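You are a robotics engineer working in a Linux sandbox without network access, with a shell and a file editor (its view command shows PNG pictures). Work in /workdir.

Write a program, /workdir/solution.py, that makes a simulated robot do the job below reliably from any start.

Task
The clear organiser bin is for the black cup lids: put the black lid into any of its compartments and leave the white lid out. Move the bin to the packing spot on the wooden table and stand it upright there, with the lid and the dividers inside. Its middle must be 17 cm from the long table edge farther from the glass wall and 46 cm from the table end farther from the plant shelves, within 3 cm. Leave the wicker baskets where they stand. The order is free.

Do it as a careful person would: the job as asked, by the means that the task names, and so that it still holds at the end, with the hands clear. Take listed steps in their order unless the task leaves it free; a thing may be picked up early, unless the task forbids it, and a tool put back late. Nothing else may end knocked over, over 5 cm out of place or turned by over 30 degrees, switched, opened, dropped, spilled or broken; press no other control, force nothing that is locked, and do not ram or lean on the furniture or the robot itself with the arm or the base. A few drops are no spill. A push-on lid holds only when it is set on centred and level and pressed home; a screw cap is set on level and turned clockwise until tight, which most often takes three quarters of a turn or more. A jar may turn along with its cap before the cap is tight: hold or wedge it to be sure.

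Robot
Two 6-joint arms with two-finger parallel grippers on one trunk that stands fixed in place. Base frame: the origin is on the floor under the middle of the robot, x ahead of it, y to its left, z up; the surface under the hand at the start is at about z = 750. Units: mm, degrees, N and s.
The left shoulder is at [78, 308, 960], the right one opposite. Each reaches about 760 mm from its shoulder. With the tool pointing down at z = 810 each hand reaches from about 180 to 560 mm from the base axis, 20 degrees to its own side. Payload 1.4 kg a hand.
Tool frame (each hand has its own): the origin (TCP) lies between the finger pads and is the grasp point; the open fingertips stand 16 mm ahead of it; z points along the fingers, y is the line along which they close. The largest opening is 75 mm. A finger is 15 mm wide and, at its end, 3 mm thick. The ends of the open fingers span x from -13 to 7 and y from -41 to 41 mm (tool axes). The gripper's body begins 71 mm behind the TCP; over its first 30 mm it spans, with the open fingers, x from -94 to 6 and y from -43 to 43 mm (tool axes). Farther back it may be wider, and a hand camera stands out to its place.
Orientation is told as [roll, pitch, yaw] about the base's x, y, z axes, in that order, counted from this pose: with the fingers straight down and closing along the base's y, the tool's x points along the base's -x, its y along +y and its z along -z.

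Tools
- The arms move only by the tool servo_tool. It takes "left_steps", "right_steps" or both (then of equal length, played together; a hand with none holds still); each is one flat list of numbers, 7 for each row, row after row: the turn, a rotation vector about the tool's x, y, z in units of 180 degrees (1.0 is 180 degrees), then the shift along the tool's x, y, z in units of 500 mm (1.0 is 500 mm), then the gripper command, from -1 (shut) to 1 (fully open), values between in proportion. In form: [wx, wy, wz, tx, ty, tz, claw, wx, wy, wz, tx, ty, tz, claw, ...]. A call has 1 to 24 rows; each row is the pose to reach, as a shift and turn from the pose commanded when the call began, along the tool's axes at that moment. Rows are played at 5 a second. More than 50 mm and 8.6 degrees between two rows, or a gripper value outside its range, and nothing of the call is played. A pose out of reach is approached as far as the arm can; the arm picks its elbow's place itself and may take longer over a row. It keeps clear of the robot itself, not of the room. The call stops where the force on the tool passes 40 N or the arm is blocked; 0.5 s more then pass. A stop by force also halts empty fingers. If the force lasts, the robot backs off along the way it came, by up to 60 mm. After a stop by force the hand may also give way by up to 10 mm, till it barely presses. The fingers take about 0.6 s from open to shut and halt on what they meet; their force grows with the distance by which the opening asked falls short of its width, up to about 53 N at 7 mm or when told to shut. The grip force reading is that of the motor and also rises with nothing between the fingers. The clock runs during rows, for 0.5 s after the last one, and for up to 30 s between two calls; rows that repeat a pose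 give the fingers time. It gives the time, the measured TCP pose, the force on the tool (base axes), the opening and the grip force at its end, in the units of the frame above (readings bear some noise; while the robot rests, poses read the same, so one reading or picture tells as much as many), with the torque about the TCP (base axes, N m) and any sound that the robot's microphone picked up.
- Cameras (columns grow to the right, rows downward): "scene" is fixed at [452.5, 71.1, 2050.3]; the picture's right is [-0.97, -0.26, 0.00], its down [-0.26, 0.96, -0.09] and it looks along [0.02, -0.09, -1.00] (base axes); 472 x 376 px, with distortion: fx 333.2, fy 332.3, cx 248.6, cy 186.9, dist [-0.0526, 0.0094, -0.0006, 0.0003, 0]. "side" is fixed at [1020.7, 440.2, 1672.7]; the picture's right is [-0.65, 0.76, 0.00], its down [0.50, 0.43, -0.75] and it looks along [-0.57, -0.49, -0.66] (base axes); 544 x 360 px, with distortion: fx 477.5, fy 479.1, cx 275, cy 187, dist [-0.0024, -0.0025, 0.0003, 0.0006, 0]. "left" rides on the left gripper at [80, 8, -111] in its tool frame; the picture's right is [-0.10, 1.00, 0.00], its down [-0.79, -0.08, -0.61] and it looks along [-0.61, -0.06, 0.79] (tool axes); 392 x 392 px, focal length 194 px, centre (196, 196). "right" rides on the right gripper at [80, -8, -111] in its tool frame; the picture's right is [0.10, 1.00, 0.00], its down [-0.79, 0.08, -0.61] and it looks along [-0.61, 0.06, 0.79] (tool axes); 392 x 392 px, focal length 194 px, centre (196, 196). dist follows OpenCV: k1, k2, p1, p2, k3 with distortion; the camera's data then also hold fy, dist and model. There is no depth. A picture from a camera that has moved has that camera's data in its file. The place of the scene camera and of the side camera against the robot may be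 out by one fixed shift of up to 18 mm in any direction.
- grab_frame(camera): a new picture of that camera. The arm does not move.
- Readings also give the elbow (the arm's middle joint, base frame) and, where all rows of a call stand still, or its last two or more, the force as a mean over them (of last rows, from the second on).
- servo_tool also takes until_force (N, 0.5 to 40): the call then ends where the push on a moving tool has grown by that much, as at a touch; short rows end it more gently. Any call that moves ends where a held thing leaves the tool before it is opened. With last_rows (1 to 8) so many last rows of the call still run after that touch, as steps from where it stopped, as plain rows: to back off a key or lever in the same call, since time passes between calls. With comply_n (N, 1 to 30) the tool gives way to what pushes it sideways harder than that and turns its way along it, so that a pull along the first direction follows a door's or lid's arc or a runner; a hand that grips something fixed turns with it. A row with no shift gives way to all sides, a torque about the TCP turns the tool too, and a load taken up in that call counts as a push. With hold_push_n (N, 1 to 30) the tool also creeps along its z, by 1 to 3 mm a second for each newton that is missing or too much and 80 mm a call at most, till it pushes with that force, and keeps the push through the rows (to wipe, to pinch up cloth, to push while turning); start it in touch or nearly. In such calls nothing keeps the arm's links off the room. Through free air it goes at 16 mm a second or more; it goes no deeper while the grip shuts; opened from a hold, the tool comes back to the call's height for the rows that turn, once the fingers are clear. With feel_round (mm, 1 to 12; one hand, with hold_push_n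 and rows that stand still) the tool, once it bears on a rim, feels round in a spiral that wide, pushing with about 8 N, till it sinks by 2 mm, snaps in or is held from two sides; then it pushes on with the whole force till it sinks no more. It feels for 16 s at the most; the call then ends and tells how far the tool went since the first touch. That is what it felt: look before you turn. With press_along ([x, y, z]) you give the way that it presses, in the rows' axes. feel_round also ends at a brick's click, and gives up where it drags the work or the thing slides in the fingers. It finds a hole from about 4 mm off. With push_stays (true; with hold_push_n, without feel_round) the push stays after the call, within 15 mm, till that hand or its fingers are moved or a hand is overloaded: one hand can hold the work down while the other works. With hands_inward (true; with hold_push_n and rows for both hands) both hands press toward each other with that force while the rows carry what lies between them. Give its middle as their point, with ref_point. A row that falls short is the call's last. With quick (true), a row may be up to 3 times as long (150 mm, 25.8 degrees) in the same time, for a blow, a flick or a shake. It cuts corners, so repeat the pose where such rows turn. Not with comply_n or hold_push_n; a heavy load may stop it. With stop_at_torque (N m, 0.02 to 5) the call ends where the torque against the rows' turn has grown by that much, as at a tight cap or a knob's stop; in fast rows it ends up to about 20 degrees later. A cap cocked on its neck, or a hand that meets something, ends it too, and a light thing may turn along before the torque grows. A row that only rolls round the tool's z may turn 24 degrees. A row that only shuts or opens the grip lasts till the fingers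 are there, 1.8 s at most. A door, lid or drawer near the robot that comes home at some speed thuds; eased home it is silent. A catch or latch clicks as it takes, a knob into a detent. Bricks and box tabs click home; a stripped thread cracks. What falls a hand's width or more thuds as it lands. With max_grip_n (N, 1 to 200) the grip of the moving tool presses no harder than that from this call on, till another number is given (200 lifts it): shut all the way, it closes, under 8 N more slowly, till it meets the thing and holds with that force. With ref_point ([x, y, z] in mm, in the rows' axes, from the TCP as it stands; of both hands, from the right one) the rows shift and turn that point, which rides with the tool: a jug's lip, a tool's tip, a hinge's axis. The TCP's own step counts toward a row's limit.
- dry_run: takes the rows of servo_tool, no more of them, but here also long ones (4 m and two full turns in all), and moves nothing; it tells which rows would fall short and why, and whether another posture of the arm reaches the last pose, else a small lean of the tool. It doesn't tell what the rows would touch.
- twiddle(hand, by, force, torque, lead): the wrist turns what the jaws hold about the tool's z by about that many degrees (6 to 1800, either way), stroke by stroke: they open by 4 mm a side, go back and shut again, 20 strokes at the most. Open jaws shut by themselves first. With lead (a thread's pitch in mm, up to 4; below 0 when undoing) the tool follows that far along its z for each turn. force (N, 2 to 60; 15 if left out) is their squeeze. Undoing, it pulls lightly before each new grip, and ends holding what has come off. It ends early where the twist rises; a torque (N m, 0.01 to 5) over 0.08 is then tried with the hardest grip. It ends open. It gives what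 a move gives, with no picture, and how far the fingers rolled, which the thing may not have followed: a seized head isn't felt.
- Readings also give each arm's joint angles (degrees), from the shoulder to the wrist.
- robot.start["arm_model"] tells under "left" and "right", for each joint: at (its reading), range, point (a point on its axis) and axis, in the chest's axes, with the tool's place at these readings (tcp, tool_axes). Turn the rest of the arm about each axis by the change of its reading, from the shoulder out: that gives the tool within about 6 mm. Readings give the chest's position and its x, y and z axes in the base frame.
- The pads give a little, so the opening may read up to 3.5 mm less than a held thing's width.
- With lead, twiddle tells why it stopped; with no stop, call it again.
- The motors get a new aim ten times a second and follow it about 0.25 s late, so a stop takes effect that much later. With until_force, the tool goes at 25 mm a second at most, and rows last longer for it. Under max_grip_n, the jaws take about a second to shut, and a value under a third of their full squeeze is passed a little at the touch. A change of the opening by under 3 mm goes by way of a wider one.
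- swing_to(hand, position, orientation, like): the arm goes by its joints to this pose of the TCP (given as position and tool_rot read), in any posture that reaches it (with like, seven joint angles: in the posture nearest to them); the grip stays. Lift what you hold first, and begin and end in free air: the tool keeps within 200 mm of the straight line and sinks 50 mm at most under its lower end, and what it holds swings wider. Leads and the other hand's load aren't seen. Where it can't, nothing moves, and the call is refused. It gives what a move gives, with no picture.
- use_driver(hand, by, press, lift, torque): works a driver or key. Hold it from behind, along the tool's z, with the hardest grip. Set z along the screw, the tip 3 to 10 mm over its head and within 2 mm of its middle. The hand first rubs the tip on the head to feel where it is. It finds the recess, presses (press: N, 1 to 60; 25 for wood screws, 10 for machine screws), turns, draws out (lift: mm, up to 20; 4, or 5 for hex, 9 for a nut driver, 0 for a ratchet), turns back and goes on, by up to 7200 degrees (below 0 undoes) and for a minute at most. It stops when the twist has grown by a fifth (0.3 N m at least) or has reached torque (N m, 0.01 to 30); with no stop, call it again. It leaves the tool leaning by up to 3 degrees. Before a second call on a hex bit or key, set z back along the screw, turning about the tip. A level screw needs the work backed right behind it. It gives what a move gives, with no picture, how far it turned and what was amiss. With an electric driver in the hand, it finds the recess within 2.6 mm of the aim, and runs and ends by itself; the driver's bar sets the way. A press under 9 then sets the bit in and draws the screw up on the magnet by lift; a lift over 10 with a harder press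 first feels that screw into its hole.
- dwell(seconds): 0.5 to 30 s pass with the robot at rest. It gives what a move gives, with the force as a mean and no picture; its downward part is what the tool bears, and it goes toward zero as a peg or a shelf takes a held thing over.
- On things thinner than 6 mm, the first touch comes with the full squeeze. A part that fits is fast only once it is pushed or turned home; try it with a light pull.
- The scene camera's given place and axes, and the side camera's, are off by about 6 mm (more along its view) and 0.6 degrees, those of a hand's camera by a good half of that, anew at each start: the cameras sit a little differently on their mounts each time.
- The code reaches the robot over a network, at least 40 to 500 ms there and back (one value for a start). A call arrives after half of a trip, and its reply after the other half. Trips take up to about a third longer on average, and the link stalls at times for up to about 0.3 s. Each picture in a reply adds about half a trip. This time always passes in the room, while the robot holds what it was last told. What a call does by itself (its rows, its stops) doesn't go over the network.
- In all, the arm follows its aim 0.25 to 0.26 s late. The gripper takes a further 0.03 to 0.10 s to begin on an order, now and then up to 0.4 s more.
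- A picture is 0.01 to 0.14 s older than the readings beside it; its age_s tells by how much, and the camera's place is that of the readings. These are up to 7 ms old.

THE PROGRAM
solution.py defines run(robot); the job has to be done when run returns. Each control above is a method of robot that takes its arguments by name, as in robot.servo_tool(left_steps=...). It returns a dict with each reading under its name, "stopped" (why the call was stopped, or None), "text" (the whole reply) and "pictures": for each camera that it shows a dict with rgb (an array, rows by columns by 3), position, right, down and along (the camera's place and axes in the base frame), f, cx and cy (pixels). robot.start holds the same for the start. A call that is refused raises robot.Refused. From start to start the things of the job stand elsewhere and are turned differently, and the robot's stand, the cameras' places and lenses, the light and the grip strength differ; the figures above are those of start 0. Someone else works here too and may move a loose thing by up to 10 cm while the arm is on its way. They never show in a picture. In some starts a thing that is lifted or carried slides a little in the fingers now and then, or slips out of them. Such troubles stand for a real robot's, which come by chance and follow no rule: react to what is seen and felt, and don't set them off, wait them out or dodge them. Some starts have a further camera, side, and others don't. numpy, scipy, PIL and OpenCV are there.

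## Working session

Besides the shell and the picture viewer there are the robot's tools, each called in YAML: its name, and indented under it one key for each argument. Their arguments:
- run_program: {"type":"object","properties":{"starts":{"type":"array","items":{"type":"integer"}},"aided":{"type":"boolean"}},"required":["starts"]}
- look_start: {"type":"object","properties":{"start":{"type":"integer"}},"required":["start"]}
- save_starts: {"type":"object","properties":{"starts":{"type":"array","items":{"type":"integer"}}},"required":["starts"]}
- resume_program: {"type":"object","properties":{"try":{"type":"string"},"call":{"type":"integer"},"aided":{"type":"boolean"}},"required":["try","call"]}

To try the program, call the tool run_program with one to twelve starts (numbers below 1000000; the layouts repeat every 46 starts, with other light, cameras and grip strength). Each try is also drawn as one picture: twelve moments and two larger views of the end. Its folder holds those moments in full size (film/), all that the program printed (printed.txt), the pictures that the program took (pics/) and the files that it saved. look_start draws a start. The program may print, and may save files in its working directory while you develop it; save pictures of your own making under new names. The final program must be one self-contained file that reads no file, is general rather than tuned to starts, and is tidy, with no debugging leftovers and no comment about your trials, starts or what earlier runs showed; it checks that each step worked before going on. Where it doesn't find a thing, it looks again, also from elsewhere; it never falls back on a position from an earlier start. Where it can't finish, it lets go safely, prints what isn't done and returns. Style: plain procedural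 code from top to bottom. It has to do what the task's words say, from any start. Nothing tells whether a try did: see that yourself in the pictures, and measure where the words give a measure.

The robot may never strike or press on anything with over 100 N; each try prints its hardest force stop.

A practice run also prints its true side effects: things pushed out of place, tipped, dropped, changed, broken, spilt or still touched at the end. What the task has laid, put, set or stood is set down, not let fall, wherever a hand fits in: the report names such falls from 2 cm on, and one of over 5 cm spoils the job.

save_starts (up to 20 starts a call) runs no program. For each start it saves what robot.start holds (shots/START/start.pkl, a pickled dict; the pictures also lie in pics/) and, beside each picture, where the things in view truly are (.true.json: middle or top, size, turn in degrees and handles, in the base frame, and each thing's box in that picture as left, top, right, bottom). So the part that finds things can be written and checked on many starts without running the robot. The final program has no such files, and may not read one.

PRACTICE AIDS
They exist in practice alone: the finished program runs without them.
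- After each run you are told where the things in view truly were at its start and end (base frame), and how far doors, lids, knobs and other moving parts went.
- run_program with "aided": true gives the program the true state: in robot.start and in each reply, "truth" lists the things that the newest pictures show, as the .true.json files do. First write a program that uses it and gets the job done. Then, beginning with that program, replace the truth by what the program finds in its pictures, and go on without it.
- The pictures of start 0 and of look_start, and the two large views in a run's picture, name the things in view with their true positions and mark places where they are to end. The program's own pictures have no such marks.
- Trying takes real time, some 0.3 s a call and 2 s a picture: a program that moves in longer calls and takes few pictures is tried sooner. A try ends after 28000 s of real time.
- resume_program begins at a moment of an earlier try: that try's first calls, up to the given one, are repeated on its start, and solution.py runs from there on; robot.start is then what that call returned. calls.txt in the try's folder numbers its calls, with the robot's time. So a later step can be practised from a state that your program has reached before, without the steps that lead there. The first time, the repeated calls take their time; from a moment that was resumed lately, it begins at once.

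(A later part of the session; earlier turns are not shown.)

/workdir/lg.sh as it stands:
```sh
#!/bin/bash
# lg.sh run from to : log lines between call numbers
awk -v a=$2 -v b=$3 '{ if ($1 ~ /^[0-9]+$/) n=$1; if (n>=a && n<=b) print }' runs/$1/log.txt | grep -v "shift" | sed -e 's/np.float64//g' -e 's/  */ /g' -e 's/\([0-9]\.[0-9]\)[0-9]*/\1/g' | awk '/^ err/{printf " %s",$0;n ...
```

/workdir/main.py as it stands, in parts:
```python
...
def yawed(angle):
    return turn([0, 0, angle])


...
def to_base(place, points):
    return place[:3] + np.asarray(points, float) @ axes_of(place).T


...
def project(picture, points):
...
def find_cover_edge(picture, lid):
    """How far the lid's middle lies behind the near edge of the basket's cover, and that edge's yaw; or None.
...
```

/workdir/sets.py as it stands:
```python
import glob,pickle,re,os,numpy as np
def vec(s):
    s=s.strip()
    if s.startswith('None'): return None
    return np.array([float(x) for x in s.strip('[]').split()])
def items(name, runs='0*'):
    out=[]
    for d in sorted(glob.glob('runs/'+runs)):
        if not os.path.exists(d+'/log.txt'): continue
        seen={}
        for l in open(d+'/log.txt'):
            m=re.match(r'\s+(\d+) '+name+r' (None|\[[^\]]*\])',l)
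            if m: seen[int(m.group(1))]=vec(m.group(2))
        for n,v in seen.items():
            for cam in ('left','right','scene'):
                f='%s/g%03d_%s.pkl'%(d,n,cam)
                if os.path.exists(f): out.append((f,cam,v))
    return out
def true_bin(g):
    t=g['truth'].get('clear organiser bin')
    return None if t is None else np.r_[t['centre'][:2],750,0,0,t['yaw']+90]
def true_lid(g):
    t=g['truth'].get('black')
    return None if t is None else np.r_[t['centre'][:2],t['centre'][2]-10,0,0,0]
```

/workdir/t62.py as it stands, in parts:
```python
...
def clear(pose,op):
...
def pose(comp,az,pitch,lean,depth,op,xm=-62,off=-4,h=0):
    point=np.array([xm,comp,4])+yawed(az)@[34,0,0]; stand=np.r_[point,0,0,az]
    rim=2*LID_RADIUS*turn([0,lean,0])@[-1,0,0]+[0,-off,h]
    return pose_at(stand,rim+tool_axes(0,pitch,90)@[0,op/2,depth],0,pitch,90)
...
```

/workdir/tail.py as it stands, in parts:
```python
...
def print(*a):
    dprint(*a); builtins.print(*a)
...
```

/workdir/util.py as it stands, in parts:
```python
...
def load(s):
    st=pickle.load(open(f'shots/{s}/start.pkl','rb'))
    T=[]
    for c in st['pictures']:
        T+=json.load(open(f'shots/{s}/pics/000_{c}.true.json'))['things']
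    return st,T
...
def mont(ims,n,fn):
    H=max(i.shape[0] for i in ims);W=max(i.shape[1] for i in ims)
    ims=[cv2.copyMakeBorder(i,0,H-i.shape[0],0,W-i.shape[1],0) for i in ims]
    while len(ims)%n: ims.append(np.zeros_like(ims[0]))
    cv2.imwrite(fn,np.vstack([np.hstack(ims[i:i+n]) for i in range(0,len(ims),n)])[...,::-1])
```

```bash
cd /workdir && ./lg.sh 028_start12 5 72 | cut -c1-150 | grep -v "find_\|fit_lid"; ./lg.sh 028_start14 28 54 | cut -c1-150 | grep -v "find_\|fit_lid"; ./lg.sh 028_start9 28 64 | cut -c1-150 | grep -v "find_\|fit_lid\| move left [45] p"
```

```text
 7 8s swing left 5 p [539.3, 222.8, 902.3] F [-3.4, 0.5, 1.2] open 0.0 43.2 q [ 17 26 99 24 100 -75]   err [-6. 1. -0.6] [0.3 0.2 0.1]
 TRUE black [567.0, 212.0, 863.0] yaw -89.0 tilt 0 [853.0, 873.0]
setback the lid is not where it was
 10 11s move left 5 p [536.4, 223.0, 995.2] F [0.0, 0.0, -2.6] open 0.0 43.4 q [ 18 22 83 45 100 -75]   err [-2.9 0.2 -4.8] [ 0.1 0.4 -0.1]
 12 12s swing left 4 p [487.4, 212.1, 988.7] F [5.7, -2.2, 2.5] open 74.9 0.1 q [ 21 14 94 44 100 -72]   err [ 0.4 0.1 -2.9] [ 0.2 0.3 -0.3]
 TRUE black [604.0, 206.0, 863.0] yaw -89.0 tilt 0 [853.0, 872.0]
 15 16s swing left 7 p [624.8, 204.9, 905.4] F [-9.4, 2.6, -0.1] open 0.1 42.8 q [ 16 45 68 36 99 -77]   err [-4.3 -0.9 2.5] [0.1 0.6 0.1]
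 17 18s move left 6 p [656.4, 212.6, 885.3] F [-7.9, 2.2, 0.3] open 0.1 43.0 q [ 15 54 56 38 98 -79]   err [0.3 0.6 3.6] [ 0.1 -0.1 0. ]
 19 20s move left 3 p [655.9, 213.6, 872.0] F [2.4, -1.3, 2.4] open 0.1 43.3 q [ 14 54 59 35 98 -79]   err [ 0.4 -0.1 4.3] [-0.1 -0.3 0. ]
 21 22s move left 8 p [632.8, 214.2, 868.2] F [8.2, -2.2, 0.2] open 0.1 43.2 q [ 15 48 71 29 98 -79]   err [ 1.9 0.4 -0.5] [-0. -0.4 -0.2]
 TRUE black [585.0, 209.0, 863.0] yaw -90.0 tilt 0 [853.0, 872.0]
 23 25s move left 7 p [608.1, 213.6, 871.1] F [7.5, -1.9, -0.2] open 0.1 42.5 q [ 16 42 81 25 99 -78]   err [ 2.2 -0.1 1.2] [-0.1 -0.4 -0.3]
 TRUE black [564.0, 209.0, 863.0] yaw -90.0 tilt 0 [853.0, 872.0]
 25 27s move left 6 p [584.9, 213.4, 872.7] F [4.8, -0.3, 0.5] open 0.1 43.0 q [ 17 37 89 21 100 -77]   err [ 4.1 -0.2 3.5] [ 0.1 -1.1 0.2]
 TRUE black [543.0, 209.0, 863.0] yaw -90.0 tilt 0 [853.0, 872.0]
 27 29s move left 5 p [560.6, 213.3, 874.3] F [4.7, -2.2, 0.2] open 0.1 42.9 q [ 18 32 97 18 100 -76]   err [ 4.8 -0.2 5.1] [-0.1 -1.3 0.1]
 TRUE black [520.0, 209.0, 863.0] yaw -90.0 tilt 0 [853.0, 872.0]
 29 30s move left 3 p [546.5, 212.3, 874.3] F [3.0, 0.1, 1.2] open 0.1 43.1 q [ 19 30 102 16 101 -76]   err [ 6.5 -0.9 6.4] [-0.2 -1.6 0.1]
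 TRUE black [507.0, 208.0, 863.0] yaw -90.0 tilt 0 [853.0, 872.0]
 31 32s move left 4 p [554.7, 212.0, 866.9] F [-5.8, 0.6, -0.9] open 0.1 42.2 q [ 18 32 98 18 100 -76]   err [-0.1 0.3 0.4] [-0. -0.2 -0.2]
 32 34s move left 5 p [552.7, 210.7, 906.6] F [-3.4, 1.0, -3.3] open 0.1 43.0 q [ 19 30 93 28 100 -76]   err [-1. 0.2 -5. ] [0.2 0.8 0.1]
 34 36s swing left 5 p [440.5, 207.2, 986.9] F [4.4, -1.4, 1.9] open 75.0 0.1 q [ 24 6 102 46 102 -70]   err [ 4.9 -1.4 -1.3] [-0.4 -0.3 -0.4]
 37 39s swing left 5 p [530.5, 209.6, 907.2] F [-4.3, 0.8, 0.6] open 0.0 43.4 q [ 18 23 103 22 96 -80]   err [-0.6 1.7 2.9] [ 0.1 -0.2 0.4]
 39 41s move left 5 p [556.9, 208.6, 881.0] F [-6.4, 1.0, -0.8] open 0.0 43.0 q [ 17 30 98 20 96 -81]   err [-1.3 0.5 0.7] [-0.2 0.3 0.1]
 41 43s move left 3 p [559.0, 209.6, 866.6] F [-0.4, -0.2, 2.1] open 0.0 42.8 q [ 17 32 99 17 96 -82]   err [0.5 0.1 0.7] [-0. 0. 0.1]
 43 44s move left 2 p [551.2, 210.3, 865.7] F [5.9, -1.2, -0.8] open 0.0 43.5 q [ 17 31 101 16 96 -82]   err [ 1.7 -0.1 -1.5] [-0. -0.2 0. ]
 TRUE black [502.0, 210.0, 863.0] yaw -90.0 tilt 0 [853.0, 872.0]
 45 45s move left 1 p [545.6, 209.1, 865.9] F [0.3, 0.2, -0.9] open 0.0 43.6 q [ 18 30 103 16 97 -82]   err [-0. -0.2 -1.4] [ 0.1 -0. -0.1]
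 TRUE black [497.0, 209.0, 863.0] yaw -89.0 tilt 0 [853.0, 872.0]
 47 46s move left 1 p [545.1, 208.1, 865.7] F [-1.1, 1.1, -0.6] open 0.0 43.1 q [ 18 30 102 16 97 -81]   err [ 0.1 0.5 -1.3] [-0.1 0.2 -0.2]
 48 48s move left 4 p [543.5, 208.1, 908.4] F [1.4, -0.2, -3.0] open 0.0 43.5 q [ 18 26 98 25 97 -81]   err [-0.4 1.4 -3.7] [0.3 0.3 0.2]
 50 50s swing left 6 p [431.7, 217.0, 991.5] F [4.0, -0.1, -1.0] open 74.6 0.1 q [ 22 2 106 45 98 -77]   err [ 5.3 -0.5 2.6] [-0.1 -0.1 -0.3]
 52 choose_grip namespace(azimuth=0, pitch=20, inset=(11.0))
 53 54s swing left 9 p [439.5, 206.4, 932.4] F [2.2, -1.6, 0.4] open 74.6 0.0 q [ 31 4 151 -41 119 -78]   err [ 1.4 -0.2 2.2] [-0.5 0.1 -0.1]
 55 56s move left 3 p [445.6, 210.2, 878.5] F [-1.9, 0.9, 4.6] open 74.6 0.1 q [ 30 20 152 -56 118 -78]   err [-2.2 2.8 -1.1] [0.4 0.6 0. ]
 57 58s move left 5 p [478.6, 209.0, 869.8] F [-2.7, 0.2, 2.6] open 74.6 0.1 q [ 27 26 146 -57 116 -80]   err [-0.9 1.3 -0. ] [0.1 0.1 0.1]
 59 59s move left 4 p [492.6, 209.4, 867.9] F [-2.6, 0.2, 2.3] open 74.6 0.0 q [ 26 28 143 -57 115 -81]   err [-0.5 0.5 0.7] [ 0. -0.2 0.2]
 60 62s pinch_lid left 10 p [492.9, 208.2, 877.3] F [-1.4, 0.0, -1.2] open 27.7 0.0 q [ 26 26 142 -54 114 -81] 
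 61 64s set_fingers left 4 p [496.4, 207.2, 884.3] F [-1.7, 0.4, 0.9] open 15.9 26.9 q [ 26 26 142 -54 115 -81] 
 TRUE black [509.0, 207.0, 880.0] yaw -87.0 tilt 23 [852.0, 909.0]
 64 67s deepen_grip left 8 p [554.2, 207.5, 919.7] F [-5.6, 0.9, -0.9] open 15.5 27.8 q [ 18 36 76 47 98 -74] 
 65 69s set_fingers left 4 p [554.1, 207.3, 919.6] F [-4.2, 0.2, -0.5] open 24.6 0.1 q [ 18 36 76 47 98 -74] 
 TRUE black [553.0, 206.0, 900.0] yaw -85.0 tilt 70 [853.0, 947.0]
 67 71s move left 6 p [564.5, 206.4, 904.2] F [-1.8, 0.4, 1.0] open 24.6 0.0 q [ 18 38 75 44 98 -74]   err [ 0.6 -0.6 4.6] [-0.2 -0.4 0.3]
 68 72s set_fingers left 4 p [566.3, 206.6, 902.7] F [1.4, -0.8, 1.8] open 13.7 27.6 q [ 18 38 76 43 98 -74] 
 TRUE black [557.0, 206.0, 901.0] yaw -82.0 tilt 75 [853.0, 948.0]
 70 75s deepen_grip left 8 p [513.8, 206.3, 896.9] F [1.2, -0.2, 2.1] open 13.6 27.5 q [ 25 25 138 -51 113 -81] 
 71 76s move left 4 p [512.2, 206.4, 925.7] F [1.1, 0.2, -4.0] open 13.6 26.8 q [ 25 18 137 -43 113 -81]   err [-1.6 0.1 -1.2] [ 0. 0.4 -0.1]
 TRUE black [505.0, 209.0, 922.0] yaw -85.0 tilt 31 [886.0, 959.0]


 29 35s move left 3 p [603.9, 199.9, 883.4] F [-5.3, 1.8, 0.3] open 0.1 38.8 q [ 18 37 92 10 102 -73]   err [0.9 1.4 2.2] [ 0. -0.4 0.1]
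 30 36s move left 5 p [597.3, 200.6, 919.1] F [5.1, -3.2, -1.4] open 0.1 38.6 q [ 18 33 88 19 102 -73]   err [-1.2 0.6 -6.9] [ 0.2 0.7 -0.1]
 32 39s swing left 5 p [476.7, 197.7, 994.9] F [0.7, 0.9, 0.0] open 75.0 0.0 q [ 24 11 97 42 101 -67]   err [2.3 1.3 0.4] [ 0. -0.3 -0.1]
 34 choose_grip namespace(azimuth=0, pitch=20, inset=(23.0))
 35 42s swing left 8 p [496.0, 184.6, 960.8] F [0.4, 1.0, -1.3] open 75.0 0.1 q [ 30 12 135 -34 120 -75]   err [2.5 1.2 5.1] [-0.8 -0.4 0. ]
 37 45s move left 3 p [486.7, 187.3, 903.5] F [0.4, 0.7, 4.1] open 75.0 0.1 q [ 31 22 141 -52 121 -74]   err [0.1 0.3 0.1] [-0. -0. 0.1]
 39 47s move left 5 p [514.1, 191.8, 896.6] F [-4.2, 0.5, 2.2] open 75.0 0.0 q [ 28 28 136 -54 118 -76]   err [-0.6 -0.2 1.1] [-0.2 -0.1 0.2]
 41 49s move left 4 p [528.1, 197.4, 892.1] F [-1.8, 0.2, 2.2] open 75.0 0.0 q [ 26 30 134 -55 116 -76]   err [-0.2 0.6 0. ] [-0.3 0. -0.2]
 42 52s pinch_lid left 10 p [527.8, 197.4, 900.1] F [-0.1, 0.5, -1.8] open 28.0 0.2 q [ 26 28 134 -52 116 -77] 
 43 54s set_fingers left 4 p [529.6, 196.9, 905.2] F [0.2, -1.3, -0.2] open 18.0 28.4 q [ 26 28 134 -52 116 -77] 
 TRUE black [571.0, 198.0, 879.0] yaw -86.0 tilt 21 [853.0, 905.0]
 46 57s deepen_grip left 8 p [577.1, 203.5, 956.3] F [-9.4, 2.8, -1.7] open 17.2 25.8 q [ 17 36 67 49 95 -70] 
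 47 59s set_fingers left 4 p [577.8, 203.5, 955.5] F [-1.6, -0.7, 0.5] open 24.1 0.2 q [ 17 37 66 50 95 -70] 
 TRUE black [595.0, 196.0, 901.0] yaw -91.0 tilt 77 [848.0, 954.0]
 49 61s move left 6 p [585.5, 202.4, 935.7] F [-4.2, 0.3, 1.1] open 24.0 0.0 q [ 16 39 68 47 95 -71]   err [-1.3 0.4 1.4] [ 0.1 -0.1 -0.1]
 50 63s set_fingers left 4 p [588.2, 201.7, 936.9] F [0.4, -1.0, 2.6] open 15.1 30.6 q [ 17 39 68 46 95 -71] 
 TRUE black [592.0, 201.0, 901.0] yaw -84.0 tilt 77 [853.0, 949.0]
 52 65s deepen_grip left 8 p [540.7, 198.0, 926.2] F [-1.0, 1.7, 3.1] open 13.5 28.4 q [ 25 25 131 -49 115 -77] 
 53 67s move left 4 p [540.0, 199.1, 952.7] F [0.2, 1.2, -2.4] open 13.6 29.1 q [ 25 20 130 -42 116 -77]   err [-0.7 1.1 -3.5] [0.4 0.4 0.2]
 TRUE black [566.0, 200.0, 917.0] yaw -81.0 tilt 41 [876.0, 958.0]


 29 34s move left 7 p [188.8, 577.2, 868.4] F [-0.4, -2.2, 0.7] open 74.5 0.1 q [-43 -4 163 -28 119 -67]   err [-1.1 -0.5 -1.1] [-0.2 0.4 0.2]
 30 37s pinch_lid left 10 p [189.7, 582.8, 902.3] F [0.3, -0.8, -2.5] open 27.6 0.0 q [-44 -13 159 -16 118 -68] 
 31 39s set_fingers left 4 p [191.5, 585.6, 907.1] F [0.5, -0.2, -2.2] open 17.8 25.9 q [-44 -13 159 -16 118 -68] 
 TRUE black [211.0, 610.0, 888.0] yaw -41.0 tilt 35 [843.0, 933.0]
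 34 42s deepen_grip left 8 p [197.8, 620.8, 934.1] F [-2.0, -5.4, -1.9] open 17.6 31.0 q [-56 1 119 37 98 -68] 
 35 44s set_fingers left 4 p [197.7, 621.1, 934.1] F [0.4, -1.7, -0.8] open 23.6 0.1 q [-56 1 119 37 98 -69] 
 TRUE black [211.0, 632.0, 900.0] yaw -33.0 tilt 66 [836.0, 964.0]
 37 46s move left 6 p [200.6, 631.2, 915.5] F [2.7, 1.0, 1.9] open 23.6 0.1 q [-57 4 120 32 98 -69]   err [0.4 0.1 0.2] [ 0.3 -0.3 0. ]
 38 48s set_fingers left 4 p [200.9, 631.6, 915.4] F [-0.3, -2.6, 1.2] open 15.1 26.2 q [-57 4 120 32 98 -69] 
 TRUE black [212.0, 634.0, 900.0] yaw -28.0 tilt 69 [835.0, 965.0]
 40 50s deepen_grip left 8 p [195.7, 597.0, 909.7] F [1.5, 2.1, 2.3] open 15.1 25.9 q [-46 -11 156 -16 116 -69] 
 41 52s move left 3 p [195.8, 596.7, 938.8] F [0.0, 1.4, -3.5] open 15.1 25.8 q [-46 -17 152 -6 116 -69]   err [ 0.1 -0.3 -0.9] [0. 0. 0.]
 TRUE black [206.0, 605.0, 929.0] yaw -43.0 tilt 39 [880.0, 977.0]
 TRUE black [247.0, 596.0, 966.0] yaw -66.0 tilt 51 [910.0, 1022.0]
 TRUE black [251.0, 591.0, 962.0] yaw -65.0 tilt 53 [905.0, 1020.0]
SEQ 0 [15.1, 14.8, 14.8, 14.8, 14.8, 14.8, 14.8, 14.8, 14.8, 14.8, 14.8, 14.8, 14.2, 14.2, 14.2, 14.2, 14.5, 14.5, 14.5]
```

```bash
cd /workdir && cat > t63.py <<'EOF'
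from t62 import *
def arc(comp,az,p0,sag,d0,share,xm,lastp=60,lastl=35,d1=9):
    pitch=p0+share*(lastp-p0); lean=p0+sag+share*(lastl-p0-sag); depth=d1-share**2*(d1+16)
    return pose(comp,az,pitch,lean,depth,30,xm)
def s(c): k=min(c,key=c.get); return '%4.0f %-5s'%(c[k],k)
print('old'); 
for az in (-10,-20): print(az,[s(clear(arc(124,az,54,0,9,sh,-62),30)) for sh in (0,.25,.5,.75,1)])
for sag in (8,15,22,35):
  for p0 in (40,44):
    for comp,az,xm in ((128,-20,-62),(128,-20,-70),(128,-26,-66),(6,-20,-62),(6,-30,-66)):
        print(sag,p0,comp,az,xm,'shut+0',s(clear(pose(comp,az,p0,p0+sag,28,15,xm),15)),'+8',s(clear(pose(comp,az,p0,p0+sag,28,15,xm,h=8),15)),'loose',s(clear(pose(comp,az,p0,p0+sag,28,15,xm,h=8),30)),'|',*[s(clear(arc(comp,az,p0,sag,28,sh,xm),30)) for sh in (0,.25,.5,.75,1)])
EOF
python t63.py; grep -n "find_cover\|find_lid\|fit_lid" runs/028_start12/log.txt | sed -n 14,24p
```

```text
old
-10 ['  -2 div+ ', '  -3 div+ ', '   1 div+ ', '  -1 front', '  -4 front']
-20 ['   6 div+ ', '   6 div+ ', '   2 front', '  -2 front', '  -4 front']
8 40 128 -20 -62 shut+0  -12 front +8   -4 front loose  -10 front |   -2 front   -5 front   -6 front   -6 front   -4 front
8 40 128 -20 -70 shut+0  -13 front +8   -5 front loose  -12 front |   -4 front   -7 front   -9 front  -10 front  -11 front
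8 40 128 -26 -66 shut+0  -13 front +8   -5 front loose  -11 front |   -3 front   -6 front   -7 front   -8 front   -7 front
8 40 6 -20 -62 shut+0  -12 front +8   -4 front loose  -10 front |   -2 front   -5 front   -6 front   -6 front   -4 front
8 40 6 -30 -66 shut+0  -13 front +8   -5 front loose  -12 front |   -4 front   -6 front   -7 front   -8 front   -7 front
8 44 128 -20 -62 shut+0   -8 div+  +8    2 div+  loose   -4 front |    5 front    2 front   -2 front   -3 front   -4 front
8 44 128 -20 -70 shut+0   -7 front +8    2 front loose   -6 front |    3 front   -2 front   -6 front   -9 front  -11 front
8 44 128 -26 -66 shut+0   -7 front +8    2 front loose   -5 front |    3 front   -1 front   -4 front   -6 front   -7 front
8 44 6 -20 -62 shut+0   -8 div-  +8    2 div-  loose   -4 front |    5 front    2 front   -2 front   -3 front   -4 front
8 44 6 -30 -66 shut+0   -7 front +8    1 front loose   -6 front |    3 front   -1 front   -4 front   -6 front   -7 front
15 40 128 -20 -62 shut+0   -6 div+  +8    2 div+  loose   -1 front |    7 front    3 front   -0 front   -3 front   -4 front
15 40 128 -20 -70 shut+0   -4 front +8    4 front loose   -3 front |    5 front    1 front   -3 front   -8 front  -11 front
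15 40 128 -26 -66 shut+0   -4 front +8    4 front loose   -3 front |    5 front    2 front   -2 front   -5 front   -7 front
15 40 6 -20 -62 shut+0   -6 div-  +8    2 div-  loose   -1 front |    7 front    3 front   -0 front   -3 front   -4 front
15 40 6 -30 -66 shut+0   -4 front +8    4 front loose   -3 front |    5 front    1 front   -2 front   -5 front   -7 front
15 44 128 -20 -62 shut+0  -10 div+  +8   -2 div+  loose   -3 div+  |   13 div+     8 front    4 front   -0 front   -4 front
15 44 128 -20 -70 shut+0   -5 div+  +8    3 div+  loose    3 div+  |   11 front    6 front    1 front   -5 front  -11 front
15 44 128 -26 -66 shut+0   -3 side  +8    5 side  loose    4 front |   12 front    6 front    2 front   -3 front   -7 front
15 44 6 -20 -62 shut+0  -10 div-  +8   -2 div-  loose   -3 div-  |   13 div-     8 front    4 front   -0 front   -4 front
15 44 6 -30 -66 shut+0    1 front +8    9 front loose    3 front |   11 front    6 front    2 front   -3 front   -7 front
22 40 128 -20 -62 shut+0  -10 div+  +8   -2 div+  loose   -1 div+  |   14 div+    10 front    5 front    1 front   -4 front
22 40 128 -20 -70 shut+0   -4 div+  +8    4 div+  loose    4 div+  |   13 front    8 front    3 front   -5 front  -11 front
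22 40 128 -26 -66 shut+0   -3 side  +8    5 side  loose    5 side  |   13 front    8 front    3 front   -2 front   -7 front
22 40 6 -20 -62 shut+0  -10 div-  +8   -2 div-  loose   -1 div-  |   14 div-    10 front    5 front    1 front   -4 front
22 40 6 -30 -66 shut+0    3 front +8   11 front loose    5 front |   13 front    8 front    3 front   -2 front   -7 front
22 44 128 -20 -62 shut+0  -15 div+  +8   -7 div+  loose   -5 div+  |   11 div+    13 div+     9 front    3 front   -4 front
22 44 128 -20 -70 shut+0   -9 div+  +8   -1 div+  loose    2 div+  |   15 div+    13 front    6 front   -2 front  -11 front
22 44 128 -26 -66 shut+0   -8 side  +8   -0 side  loose   -0 side  |   18 div+    13 front    7 front   -0 front   -7 front
22 44 6 -20 -62 shut+0  -15 div-  +8   -7 div-  loose   -5 div-  |   11 div-    13 div-     9 front    3 front   -4 front
22 44 6 -30 -66 shut+0   -1 div-  +8    7 div-  loose    7 div-  |   18 div+    13 front    7 front    1 front   -7 front
35 40 128 -20 -62 shut+0  -52 long  +8  -44 long  loose  -40 long  |    3 div+    13 div+    14 front    6 front   -4 front
35 40 128 -20 -70 shut+0  -21 div+  +8  -13 div+  loose  -12 div+  |    9 div+    17 div+    11 front    2 front  -11 front
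35 40 128 -26 -66 shut+0  -17 side  +8   -9 side  loose  -37 long  |   11 long    18 side    12 front    4 front   -7 front
35 40 6 -20 -62 shut+0  -52 long  +8  -44 long  loose  -40 long  |    3 div-    13 div-    14 front    6 front   -4 front
35 40 6 -30 -66 shut+0   -6 div-  +8    2 div-  loose    2 div-  |   12 long    18 div+    12 front    4 front   -7 front
35 44 128 -20 -62 shut+0  -55 long  +8  -47 long  loose  -40 long  |  -31 long    10 div+    16 div+     8 front   -4 front
35 44 128 -20 -70 shut+0  -25 div+  +8  -17 div+  loose  -42 long  |    3 div+    14 div+    15 front    4 front  -11 front
35 44 128 -26 -66 shut+0  -52 long  +8  -44 long  loose  -42 long  |    4 long    16 div+    15 front    6 front   -7 front
35 44 6 -20 -62 shut+0  -55 long  +8  -47 long  loose  -40 long  |  -31 long    10 div-    16 div-     8 front   -4 front
35 44 6 -30 -66 shut+0  -14 div-  +8   -6 div-  loose  -42 long  |    6 long    18 div-    15 front    6 front   -7 front
52:    28 fit_lid [523.2 212.1 846.5   1.5   2.4  -1. ]
56:    30 fit_lid [509.5 211.  846.3   1.6   2.5  -1. ]
64:    35 find_lid [504. 208. 840.   0.   0.   0.]
65:    35 fit_lid [506.9 209.  838.1   0.4   2.4   0. ]
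66:    35 find_cover_edge (np.float64(26.0), np.float64(-6.9999995490663816))
69:    38 fit_lid [509.3 212.3 844.4   0.7   2.5  -7. ]
72:    40 fit_lid [510.4 213.5 845.9   0.8   2.5  -7. ]
75:    42 fit_lid [510.3 213.5 846.9   1.1   2.5  -7. ]
79:    44 fit_lid [504.9 212.7 847.    1.4   2.5  -7. ]
83:    46 fit_lid [499.8 211.6 846.9   1.6   2.4  -7. ]
91:    51 find_lid [492. 212. 840.   0.   0.   0.]
```

```bash
cd /workdir && cat > t64.py <<'EOF'
import sys,pickle,glob
from sets import *
exec(open('main.py').read())
from util import mont
import re
cases=[]
for d in sorted(glob.glob('runs/0[12][0-9]_*')):
    if not os.path.exists(d+'/log.txt'): continue
    L=open(d+'/log.txt').read().split('\n')
    for i,l in enumerate(L):
        m=re.match(r'\s+(\d+) find_cover_edge',l)
        if m and 'fit_lid [' in L[i-1]:
            f='%s/g%03d_left.pkl'%(d,int(m.group(1)))
            if not os.path.exists(f): continue
            g=pickle.load(open(f,'rb')); T=g['truth']
            if 'black' not in T or 'large basket lid' not in T or T['black']['tilt']>5 or T['black']['centre'][2]<850: continue
            c=T['large basket lid']; h=yawed(c['yaw']+90)[:,0]
            be=(np.array(T['black']['centre'])-c['centre'])@h+110
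            cases.append((f,g['pic'],vec(L[i-1].split('fit_lid')[1]),be,c['yaw']+90))
pickle.dump(cases,open('edge_cases.pkl','wb'))
E=[]
for f,p,lid,be,yaw in cases:
    r=find_cover_edge(p,lid)
    if r is None: print(f,None,be); continue
    E.append((r[0]-be,r[1]-yaw,be))
    if abs(r[0]-be)>4.5 or abs(r[1]-yaw)>4.5: print(f,round(be),r[0]-be,r[1]-yaw)
E=np.array(E); print(len(E),E.mean(0),E.std(0)); n=E[:,2]<40; print(n.sum(),E[n].mean(0),E[n].std(0))
EOF
python t64.py; cat > t65.py <<'EOF'
import sys,pickle
exec(open('main.py').read())
from util import mont
ims=[]
for f,p,lid,be,yaw in pickle.load(open('edge_cases.pkl','rb')):
    if not any(w in f for w in sys.argv[1:]): continue
    r=find_cover_edge(p,lid); im=cv2.resize(np.uint8(255*(p['rgb']/255.)**0.8),None,fx=2,fy=2,interpolation=cv2.INTER_CUBIC)
    for (b,y),col in ((r,(0,255,0)),((be,yaw),(255,0,0))):
        for q in project(p,to_base(np.r_[lid[:5],y],[(-b+3,t,-8) for t in range(-200,201,20)])):
            if np.isfinite(q).all(): cv2.circle(im,tuple(np.int32(q*2)),2,col,-1)
    cv2.putText(im,f[5:],(5,18),0,0.5,(255,255,0),1); ims.append(im)
mont(ims,min(2,len(ims)),'v/a.png')
EOF
python t65.py 028_start12/g035 028_start12/g051
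```

```text
runs/010_start9/g043_left.pkl 62 4.797285410786472 1.1000000000000014
runs/013_start12/g010_left.pkl None 97.0
runs/013_start12/g012_left.pkl None 78.0
runs/013_start12/g016_left.pkl None 40.0
runs/014_start3/g043_left.pkl 22 -4.0 4.9
runs/016_start6/g092_left.pkl 21 -2.904545570495017 5.100000000000001
runs/024_start7/g041_left.pkl 30 -2.0 7.1
runs/024_start7/g057_left.pkl 20 -2.0 7.1
runs/025_start4/g013_left.pkl 110 5.0 1.0
runs/025_start4/g023_left.pkl 108 -22.0 0.0
runs/025_start5/g013_left.pkl 117 7.0 1.0
runs/025_start5/g020_left.pkl 165 13.0 1.0
runs/025_start5/g023_left.pkl 165 6.0 1.0
runs/025_start7/g005_left.pkl 30 -1.0 6.0
runs/025_start7/g021_left.pkl 18 -1.0 6.0
runs/028_start12/g035_left.pkl 17 9.0 -7.0
146 [-0.84801003  1.57945205 39.77266757] [ 3.16714057  2.20987565 32.10117357]
115 [-1.74190887  1.84869565 24.8462567 ] [1.47502218 2.2404722  5.6399971 ]
```

View /workdir/v/a.png

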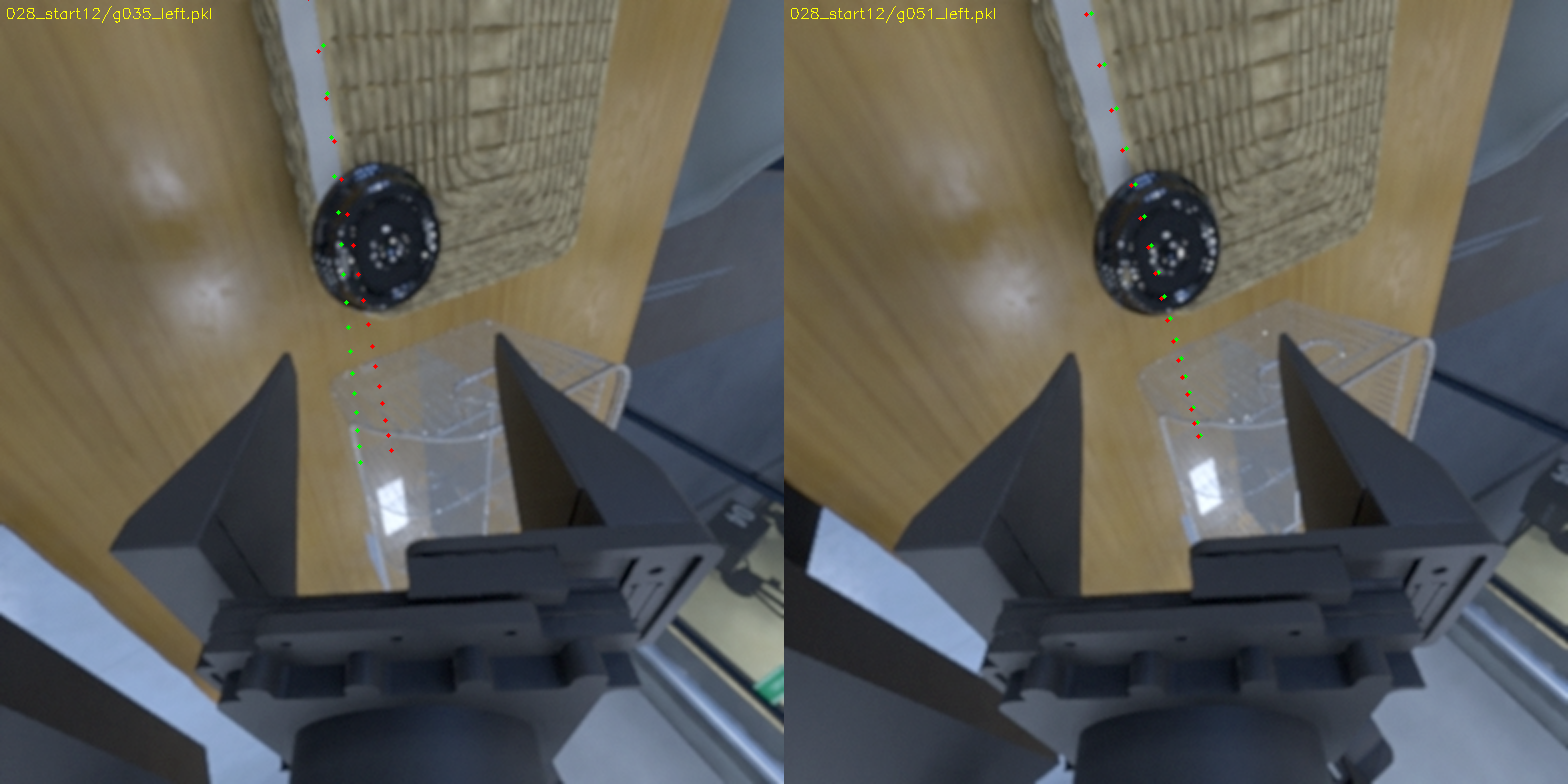

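```bash
cd /workdir && for s in 8 13; do grep -n -B9 "bin is not where" runs/024_start$s/log.txt | grep -v "err\|shift" | cut -c1-170; echo; done; grep -n -B8 "out of reach" runs/024_start11/log.txt | grep -v "err\|shift" | cut -c1-170
```

```text
119- 72 108s move left 3 p [403.1, -51.8, 979.2] F [-3.8, 6.1, -1.1] open 17.3 28.5 q [ 58  33  71  51 115 -54]  
121-      TRUE black [410.0, -61.0, 953.0] yaw -100.0 tilt 54 [909.0, 998.0]
122-    73 fit_bin [ 454.2 -168.5  738.6    4.6    1.9   -5.1]
123-    73 lid_in_hand namespace(sag=np.float64(3.2798451885860525), offset=1, depth=np.float64(9.846750015447208), width=17.3)
124- 74 110s move left 4 p [402.1, -53.5, 911.0] F [2.0, -0.5, 2.4] open 17.4 28.2 q [ 58  35  83  37 115 -54]  
126-      TRUE black [410.0, -61.0, 885.0] yaw -100.0 tilt 55 [840.0, 929.0]
127-    75 fit_bin None
128:Setback: the bin is not where it was

124- 77 132s move left 3 p [400.7, 1.7, 974.5] F [4.0, -8.0, 1.9] open 16.7 31.1 q [ 55  24  86  45 116 -54]  
126-      TRUE black [410.0, -15.0, 946.0] yaw -99.0 tilt 59 [899.0, 992.0]
127-    78 fit_bin [ 448.2 -112.8  734.7    4.5    3.4   -0.8]
128-    78 lid_in_hand namespace(sag=np.float64(6.791745205975894), offset=0, depth=np.float64(10.75026142694545), width=16.7)
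129- 79 134s move left 4 p [395.5, -1.2, 909.1] F [0.4, 0.0, 0.7] open 16.6 30.6 q [ 55  27  97  32 116 -53]  
131-      TRUE black [406.0, -16.0, 880.0] yaw -98.0 tilt 59 [834.0, 927.0]
132-    80 fit_bin None
133:Setback: the bin is not where it was

75-    47 find_lid [637.7 218.  840.    0.    0.   -0.1]
76-    47 fit_lid [639.8 217.1 841.    1.4   1.6  -0.1]
77-    47 find_cover_edge (np.float64(103.0), np.float64(2.905470927349593))
78- 49 97s swing left 4 p [659.0, 220.4, 911.9] F [-1.1, 1.5, 0.7] open 0.3 41.5 q [ 14  55  49  45 100 -76]  
80-    50 fit_lid [640.1 211.7 848.    0.7   2.7   2.9]
81:Setback: a pose is out of reach of the left hand
--
92-    58 find_lid [637.7 218.  840.    0.    0.   -0.1]
93-    58 fit_lid [640.  217.1 841.2   0.9   1.5  -0.1]
94-    58 find_cover_edge (np.float64(103.0), np.float64(2.905470984734008))
95- 60 122s swing left 4 p [660.5, 218.6, 912.5] F [3.6, -1.1, 0.1] open 0.0 41.8 q [ 14  55  49  44 100 -76]  
97-    61 fit_lid [639.9 212.  847.8   0.5   2.6   2.9]
98:Setback: a pose is out of reach of the left hand
```

```bash
cd /workdir && cat x2.py; ./lg.sh 022_start0 0 200 | cut -c1-160 | head -70; python - <<'EOF'
import glob,re,numpy as np
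seen={}
for f in sorted(glob.glob('/workdir/runs/0[12]*_start*/log.txt')):
    s=int(f.split('start')[1].split('/')[0]); P=[]
    for l in open(f):
        m=re.search(r'TRUE black \[(.*?)\] yaw (\S+)',l)
        if m: P.append(np.array([float(x) for x in m.group(1).split(',')]))
        if 'lid is not where' in l and len(P)>1 and s not in seen and np.linalg.norm(P[-1]-P[0])>30: seen[s]=(P[0][:2],P[-1][:2]-P[0][:2])
for s in sorted(seen): print(s,*seen[s])
EOF
```

```text
def press_pose(lid, pitch, height, shift=(0, 0)):
    axes = tool_axes(0, pitch, 90)
    return pose_at(lid, np.array([*shift, height]) - FINGERTIP * axes[:, 2] - 1.5 * axes[:, 0], 0, pitch, 90)
def run(robot):
    bot = connect(Spy(robot)); calibrate_on_fingers(bot, robot.start['pictures']['left'])
    rise(bot, 'left'); t = D.truth['black']
    table = np.array([180, -610, 750, 0, 0, 0.])
    lid = np.r_[t['centre'][:2], 853, 0, 0, 0]
    lid, _ = inspect_lid(bot, table, lid)
    def trial(name, lid, pitch, push, way):
        dprint('TRIAL', name, pitch, push, way)
        move(bot, 'left', press_pose(lid, pitch, 30), 10); look(bot, 'left'); dprint('   at', D.truth[name]['centre'])
        move(bot, 'left', press_pose(lid, pitch, 18.5 - push), 5); look(bot, 'left'); dprint('   at', D.truth[name]['centre'])
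        move(bot, 'left', press_pose(lid, pitch, 18.5 - push, way), 8); look(bot, 'left'); dprint('   at', D.truth[name]['centre'])
        move(bot, 'left', raised(tool_pose(bot, 'left'), 25), 6); look(bot, 'left'); dprint('   at', D.truth[name]['centre'])
    swing(bot, 'left', press_pose(lid, 60, 70), 0); look(bot, 'left'); look(bot, 'left')
    for pitch, push, way in [(60, 2, (-30, 0)), (60, 6, (50, 0)), (45, 6, (-40, 0)), (75, 6, (0, 40)), (60, 12, (0, -40))]:
        t = D.truth['black']; lid = np.r_[t['centre'][:2], 849, 0, 0, 0] + [3, -3, 0, 0, 0, 0]
        move(bot, 'left', press_pose(lid, pitch, 50))
        trial('black', lid, pitch, push, way)
    rise(bot, 'left')
    for pitch, push, way in [(80, 4, (-80, 0)), (80, 8, (0, 150)), (70, 8, (80, -150))]:
        t = D.truth['white']; lid = np.r_[t['centre'][:2], 746, 0, 0, 0]
        if way[0] < 0: swing(bot, 'left', press_pose(lid, pitch, 200))
        move(bot, 'left', press_pose(lid, pitch, 50))
        trial('white', lid, pitch, push, way)

 TRUE black [520.0, 270.0, 863.0] yaw -90.0 tilt 0 [853.0, 872.0]
 TRUE clear organiser bin [548.0, -341.0, 838.0] yaw -90.0 tilt 0 [750.0, 926.0]
 TRUE large basket lid [600.0, 350.0, 849.0] yaw -90.0 tilt 0 [845.0, 853.0]
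 TRUE large lidded basket [600.0, 350.0, 797.0] yaw -90.0 tilt 0 [750.0, 845.0]
 2 2s move left 5 p [382.0, 455.2, 1001.3] F [-5.9, -2.9, -4.1] open 75.2 0.0 q [-23 29 63 87 90 -23]   err [-2.3 -1.5 1.3] [ 0. -0.2 0.1]
 4 6s swing left 14 p [440.3, 271.2, 988.6] F [2.3, -0.4, 2.9] open 75.2 0.0 q [ 14 0 110 41 97 -77]   err [ 0.3 1.2 -3. ] [-0.4 0.3 0.5]
 5 find_lid [520. 266. 855. 0. 0. 0.]
 5 fit_lid [524.4 263.6 848. -0.2 1.5 0. ]
 5 find_cover_edge ((28.0), (4.3e-07))
TRIAL 75 42 -14 11 10
 6 9s swing left 4 p [487.5, 260.9, 930.0] F [-6.2, 1.2, -2.2] open 41.9 0.1 q [ 12 24 88 54 93 -78]   err [-0.6 -1.4 1. ] [ 0.2 -0.5 0.1]
 TRUE black [556.0, 305.0, 863.0] yaw -91.0 tilt 0 [853.0, 873.0]
 7 fit_lid [558.5 301.7 847.3 -0.1 2. 0. ]
setback the lid is not where it was
 8 11s set_fingers left 4 p [487.9, 260.8, 930.7] F [-5.5, 1.1, -1.2] open 39.9 0.0 q [ 12 24 88 54 93 -78] 
 9 13s move left 5 p [488.1, 260.6, 978.3] F [-2.3, -0.3, -2.6] open 39.9 0.0 q [ 12 24 77 66 93 -78]   err [ 0.2 -0.2 -2.4] [0.1 0.4 0. ]
 TRUE black [569.0, 317.0, 863.0] yaw -91.0 tilt 0 [853.0, 872.0]
TRIAL 62 36 -20 12 10
 11 15s swing left 4 p [528.2, 315.2, 918.9] F [8.3, -0.8, 1.0] open 36.1 0.1 q [ 4 23 97 35 92 -86]   err [ 0.6 -0.5 -5.9] [0.2 0.7 0.1]
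 12 fit_lid [572.8 315.1 849.7 -0.3 0.8 0. ]
 13 18s move left 5 p [530.0, 313.0, 886.8] F [1.8, -0.3, 2.7] open 36.1 0.0 q [ 4 24 102 26 92 -86]   err [ 0.1 -0.8 0.8] [-0.1 -0. -0.1]
 14 fit_lid [572.6 314. 849. -0.4 0.7 0. ]
 15 20s move left 3 p [530.2, 313.4, 879.8] F [-0.1, 0.8, 2.1] open 36.1 0.0 q [ 4 25 103 24 92 -86]   err [0.7 0.7 2.6] [-0. -0. -0.]
 16 21s move left 2 p [531.5, 312.7, 877.9] F [0.2, -0.2, 3.6] open 36.1 0.1 q [ 4 25 104 23 92 -86]   err [2. 0.1 4.7] [ 0.1 -0.4 -0.1]
 17 22s move left 2 p [533.1, 312.8, 877.5] F [0.9, -0.7, 2.2] open 36.1 0.2 q [ 4 25 104 22 92 -86]   err [3.7 0.2 7.3] [ 0.1 -1.1 -0.1]
 18 24s move left 2 p [535.9, 313.8, 877.4] F [2.1, -0.6, 5.2] open 36.1 0.3 q [ 4 25 104 21 92 -86]   err [ 6.5 1.2 10.2] [ 0.1 -1.9 0.1]
 TRUE black [575.0, 317.0, 863.0] yaw -91.0 tilt 0 [853.0, 872.0]
 20 25s run left 2 p [538.3, 313.1, 879.3] F [1.5, 0.0, 1.3] open 27.5 0.9 q [ 4 25 104 20 92 -86] 
 22 26s run left 2 p [540.4, 314.7, 882.1] F [2.4, -0.6, 1.4] open 15.5 0.3 q [ 4 25 104 20 92 -86] 
 TRUE black [580.0, 318.0, 863.0] yaw -89.0 tilt 0 [853.0, 872.0]
 24 29s set_fingers left 4 p [531.0, 313.8, 877.5] F [-2.4, 0.1, 0.7] open 0.0 29.0 q [ 4 25 105 22 92 -86] 
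 TRUE black [589.0, 316.0, 863.0] yaw -94.0 tilt 0 [853.0, 872.0]
 26 31s move left 6 p [530.2, 314.5, 888.8] F [0.7, 0.2, -2.6] open 0.0 28.3 q [ 4 24 103 25 92 -86]   err [-0.8 0.7 -3.7] [0. 0.5 0. ]
 28 33s move left 5 p [531.4, 314.0, 882.3] F [0.7, -0.1, 2.7] open 0.0 28.9 q [ 4 24 105 22 92 -86]   err [0.4 0.2 2.8] [-0.1 -0.4 0. ]
 29 35s set_fingers left 4 p [530.9, 313.4, 878.9] F [-2.3, 0.1, 1.0] open 39.9 0.0 q [ 4 25 105 22 92 -86] 
 30 37s move left 5 p [529.4, 313.3, 924.5] F [-1.2, 0.5, -2.6] open 39.9 0.0 q [ 4 21 98 33 92 -86]   err [-1.5 -0.1 -4.4] [ 0.1 0.6 -0.1]
TRIAL 82 42 -14 9 25
 32 40s swing left 4 p [551.5, 314.2, 935.7] F [-7.1, 0.0, -2.5] open 42.1 0.0 q [ 4 46 51 75 90 -86]   err [-1.5 -0.8 3.4] [-0.1 -0.5 0. ]
 33 fit_lid [590.3 314.7 848.2 -0.3 1.2 0. ]
 34 42s move left 5 p [554.3, 312.5, 894.4] F [3.6, -0.1, 2.2] open 42.1 0.0 q [ 4 47 58 68 90 -86]   err [ 0.2 -0.9 2.5] [-0. -0.2 -0.2]
 35 fit_lid [589.9 314.1 849.2 -0.3 1.2 0. ]
 36 44s move left 3 p [553.8, 312.9, 886.9] F [1.4, -1.4, 0.8] open 42.1 0.0 q [ 4 47 60 66 90 -86]   err [0.2 0.2 2. ] [-0.1 -0.1 0.1]
 37 46s move left 1 p [554.7, 314.0, 885.1] F [8.7, -1.0, 3.9] open 42.1 0.1 q [ 4 47 60 66 90 -86]   err [1.2 1.3 4.2] [-0. -0.3 0.2]
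 38 47s move left 2 p [555.0, 312.5, 884.4] F [6.1, 0.0, 5.1] open 42.0 0.1 q [ 4 47 61 65 90 -86]   err [ 1.6 -0.2 6.5] [ 0.1 -0.7 -0. ]
 39 48s move left 3 p [556.8, 314.1, 883.5] F [5.8, -0.6, 5.2] open 42.0 0.1 q [ 4 46 62 63 91 -86]   err [ 3.5 1.4 11.6] [ 0.4 -1.6 0.1]
 TRUE black [592.0, 317.0, 863.0] yaw -94.0 tilt 0 [853.0, 872.0]
 41 50s run left 2 p [558.9, 314.1, 884.7] F [-1.2, -0.6, 1.1] open 32.0 0.8 q [ 4 46 62 63 91 -86] 
 TRUE black [589.0, 317.0, 863.0] yaw -94.0 tilt 0 [853.0, 872.0]
 43 51s run left 2 p [560.5, 314.3, 885.2] F [-0.2, -0.6, 1.3] open 22.2 0.4 q [ 4 46 62 62 91 -86] 
 TRUE black [591.0, 317.0, 863.0] yaw -95.0 tilt 0 [853.0, 872.0]
 45 54s set_fingers left 4 p [560.8, 313.9, 886.7] F [2.4, 0.0, 3.9] open 0.0 12.9 q [ 4 46 62 62 91 -86] 
 TRUE black [599.0, 313.0, 863.0] yaw -103.0 tilt 0 [853.0, 872.0]
 47 56s move left 7 p [559.6, 313.6, 898.8] F [1.1, -0.3, -1.9] open 0.0 12.6 q [ 4 46 59 66 91 -86]   err [-1.2 -0.3 -2.9] [-0. 0.6 0. ]
 49 58s move left 4 p [560.3, 314.4, 887.5] F [7.0, -0.9, 3.7] open 0.0 12.7 q [ 4 46 61 63 91 -86]   err [-0.5 0.5 -1.2] [-0. 0.3 0. ]
 50 61s set_fingers left 4 p [560.1, 313.5, 887.7] F [0.2, 0.5, -0.2] open 40.2 0.1 q [ 4 46 61 63 91 -86] 
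 51 62s move left 4 p [559.9, 312.5, 938.8] F [-8.6, 1.5, -2.7] open 40.2 0.1 q [ 4 47 49 75 91 -86]   err [-0.2 -1. 1.1] [-0. -0.1 -0.2]
TRIAL 70 70 15 11 8
 53 64s swing left 3 p [576.2, 313.0, 916.3] F [2.7, 0.5, 0.5] open 69.9 0.0 q [ 4 40 67 55 91 -86]   err [-0.9 1.1 -6.4] [-0.1 0.9 0.1]
 54 fit_lid [601.5 311.9 849.9 -0.4 1. 0. ]
 55 68s move left 5 p [578.4, 310.2, 886.3] F [-4.5, 1.5, 0.7] open 69.9 0.0 q [ 4 41 74 46 91 -86]   err [-0.4 -0.4 2.9] [-0. -0.3 -0.1]
 56 fit_lid [601. 311.2 849.6 -0.5 0.9 0. ]
 57 70s move left 3 p [578.5, 310.9, 880.4] F [1.8, 0.2, 3.9] open 69.9 0.2 q [ 4 41 75 45 91 -86]   err [0.4 0.9 5.3] [ 0.1 -0.3 -0.1]
 58 71s move left 2 p [578.5, 311.1, 880.2] F [5.9, -0.1, 7.3] open 69.9 0.0 q [ 4 41 75 45 91 -86]   err [0.5 1.2 9.1] [ 0.5 -0.5 -0.1]
 59 72s move left 2 p [578.5, 311.4, 880.0] F [4.6, -1.1, 7.5] open 69.8 0.0 q [ 4 41 75 44 92 -86]   err [ 0.5 1.5 11.9] [ 0.5 -0.5 0.3]
 60 73s move left 2 p [578.4, 311.6, 879.8] F [3.3, -2.4, 8.6] open 69.9 0.1 q [ 4 41 76 44 92 -86]   err [ 0.5 1.7 15.7] [ 0.6 -0.8 0.2]
 62 75s run left 2 p [580.1, 312.0, 879.2] F [4.8, -0.5, 4.0] open 59.2 0.1 q [ 4 40 76 43 91 -86] 
 TRUE black [602.0, 314.0, 863.0] yaw -103.0 tilt 0 [853.0, 872.0]
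 TRUE large basket lid [602.0, 350.0, 849.0] yaw -90.0 tilt 0 [845.0, 853.0]
 64 77s run left 2 p [579.7, 311.1, 878.3] F [-8.1, 0.7, 2.0] open 50.3 0.5 q [ 4 41 76 43 92 -86] 
0 [520. 270.] [41. 61.]
2 [570. 220.] [49.  6.]
3 [620. 170.] [80. -9.]
4 [570. 270.] [80. 53.]
5 [620. 170.] [87. 19.]
6 [248. 558.] [54. 43.]
9 [212. 594.] [11. 37.]
10 [620. 220.] [56. 15.]
11 [570. 170.] [70. 39.]
12 [520. 220.] [ 89. -13.]
13 [620. 270.] [72. -5.]
14 [570. 170.] [69. 19.]
15 [620. 220.] [57. 10.]
21 [520. 170.] [55. 16.]
29 [177. 559.] [41. 50.]
```

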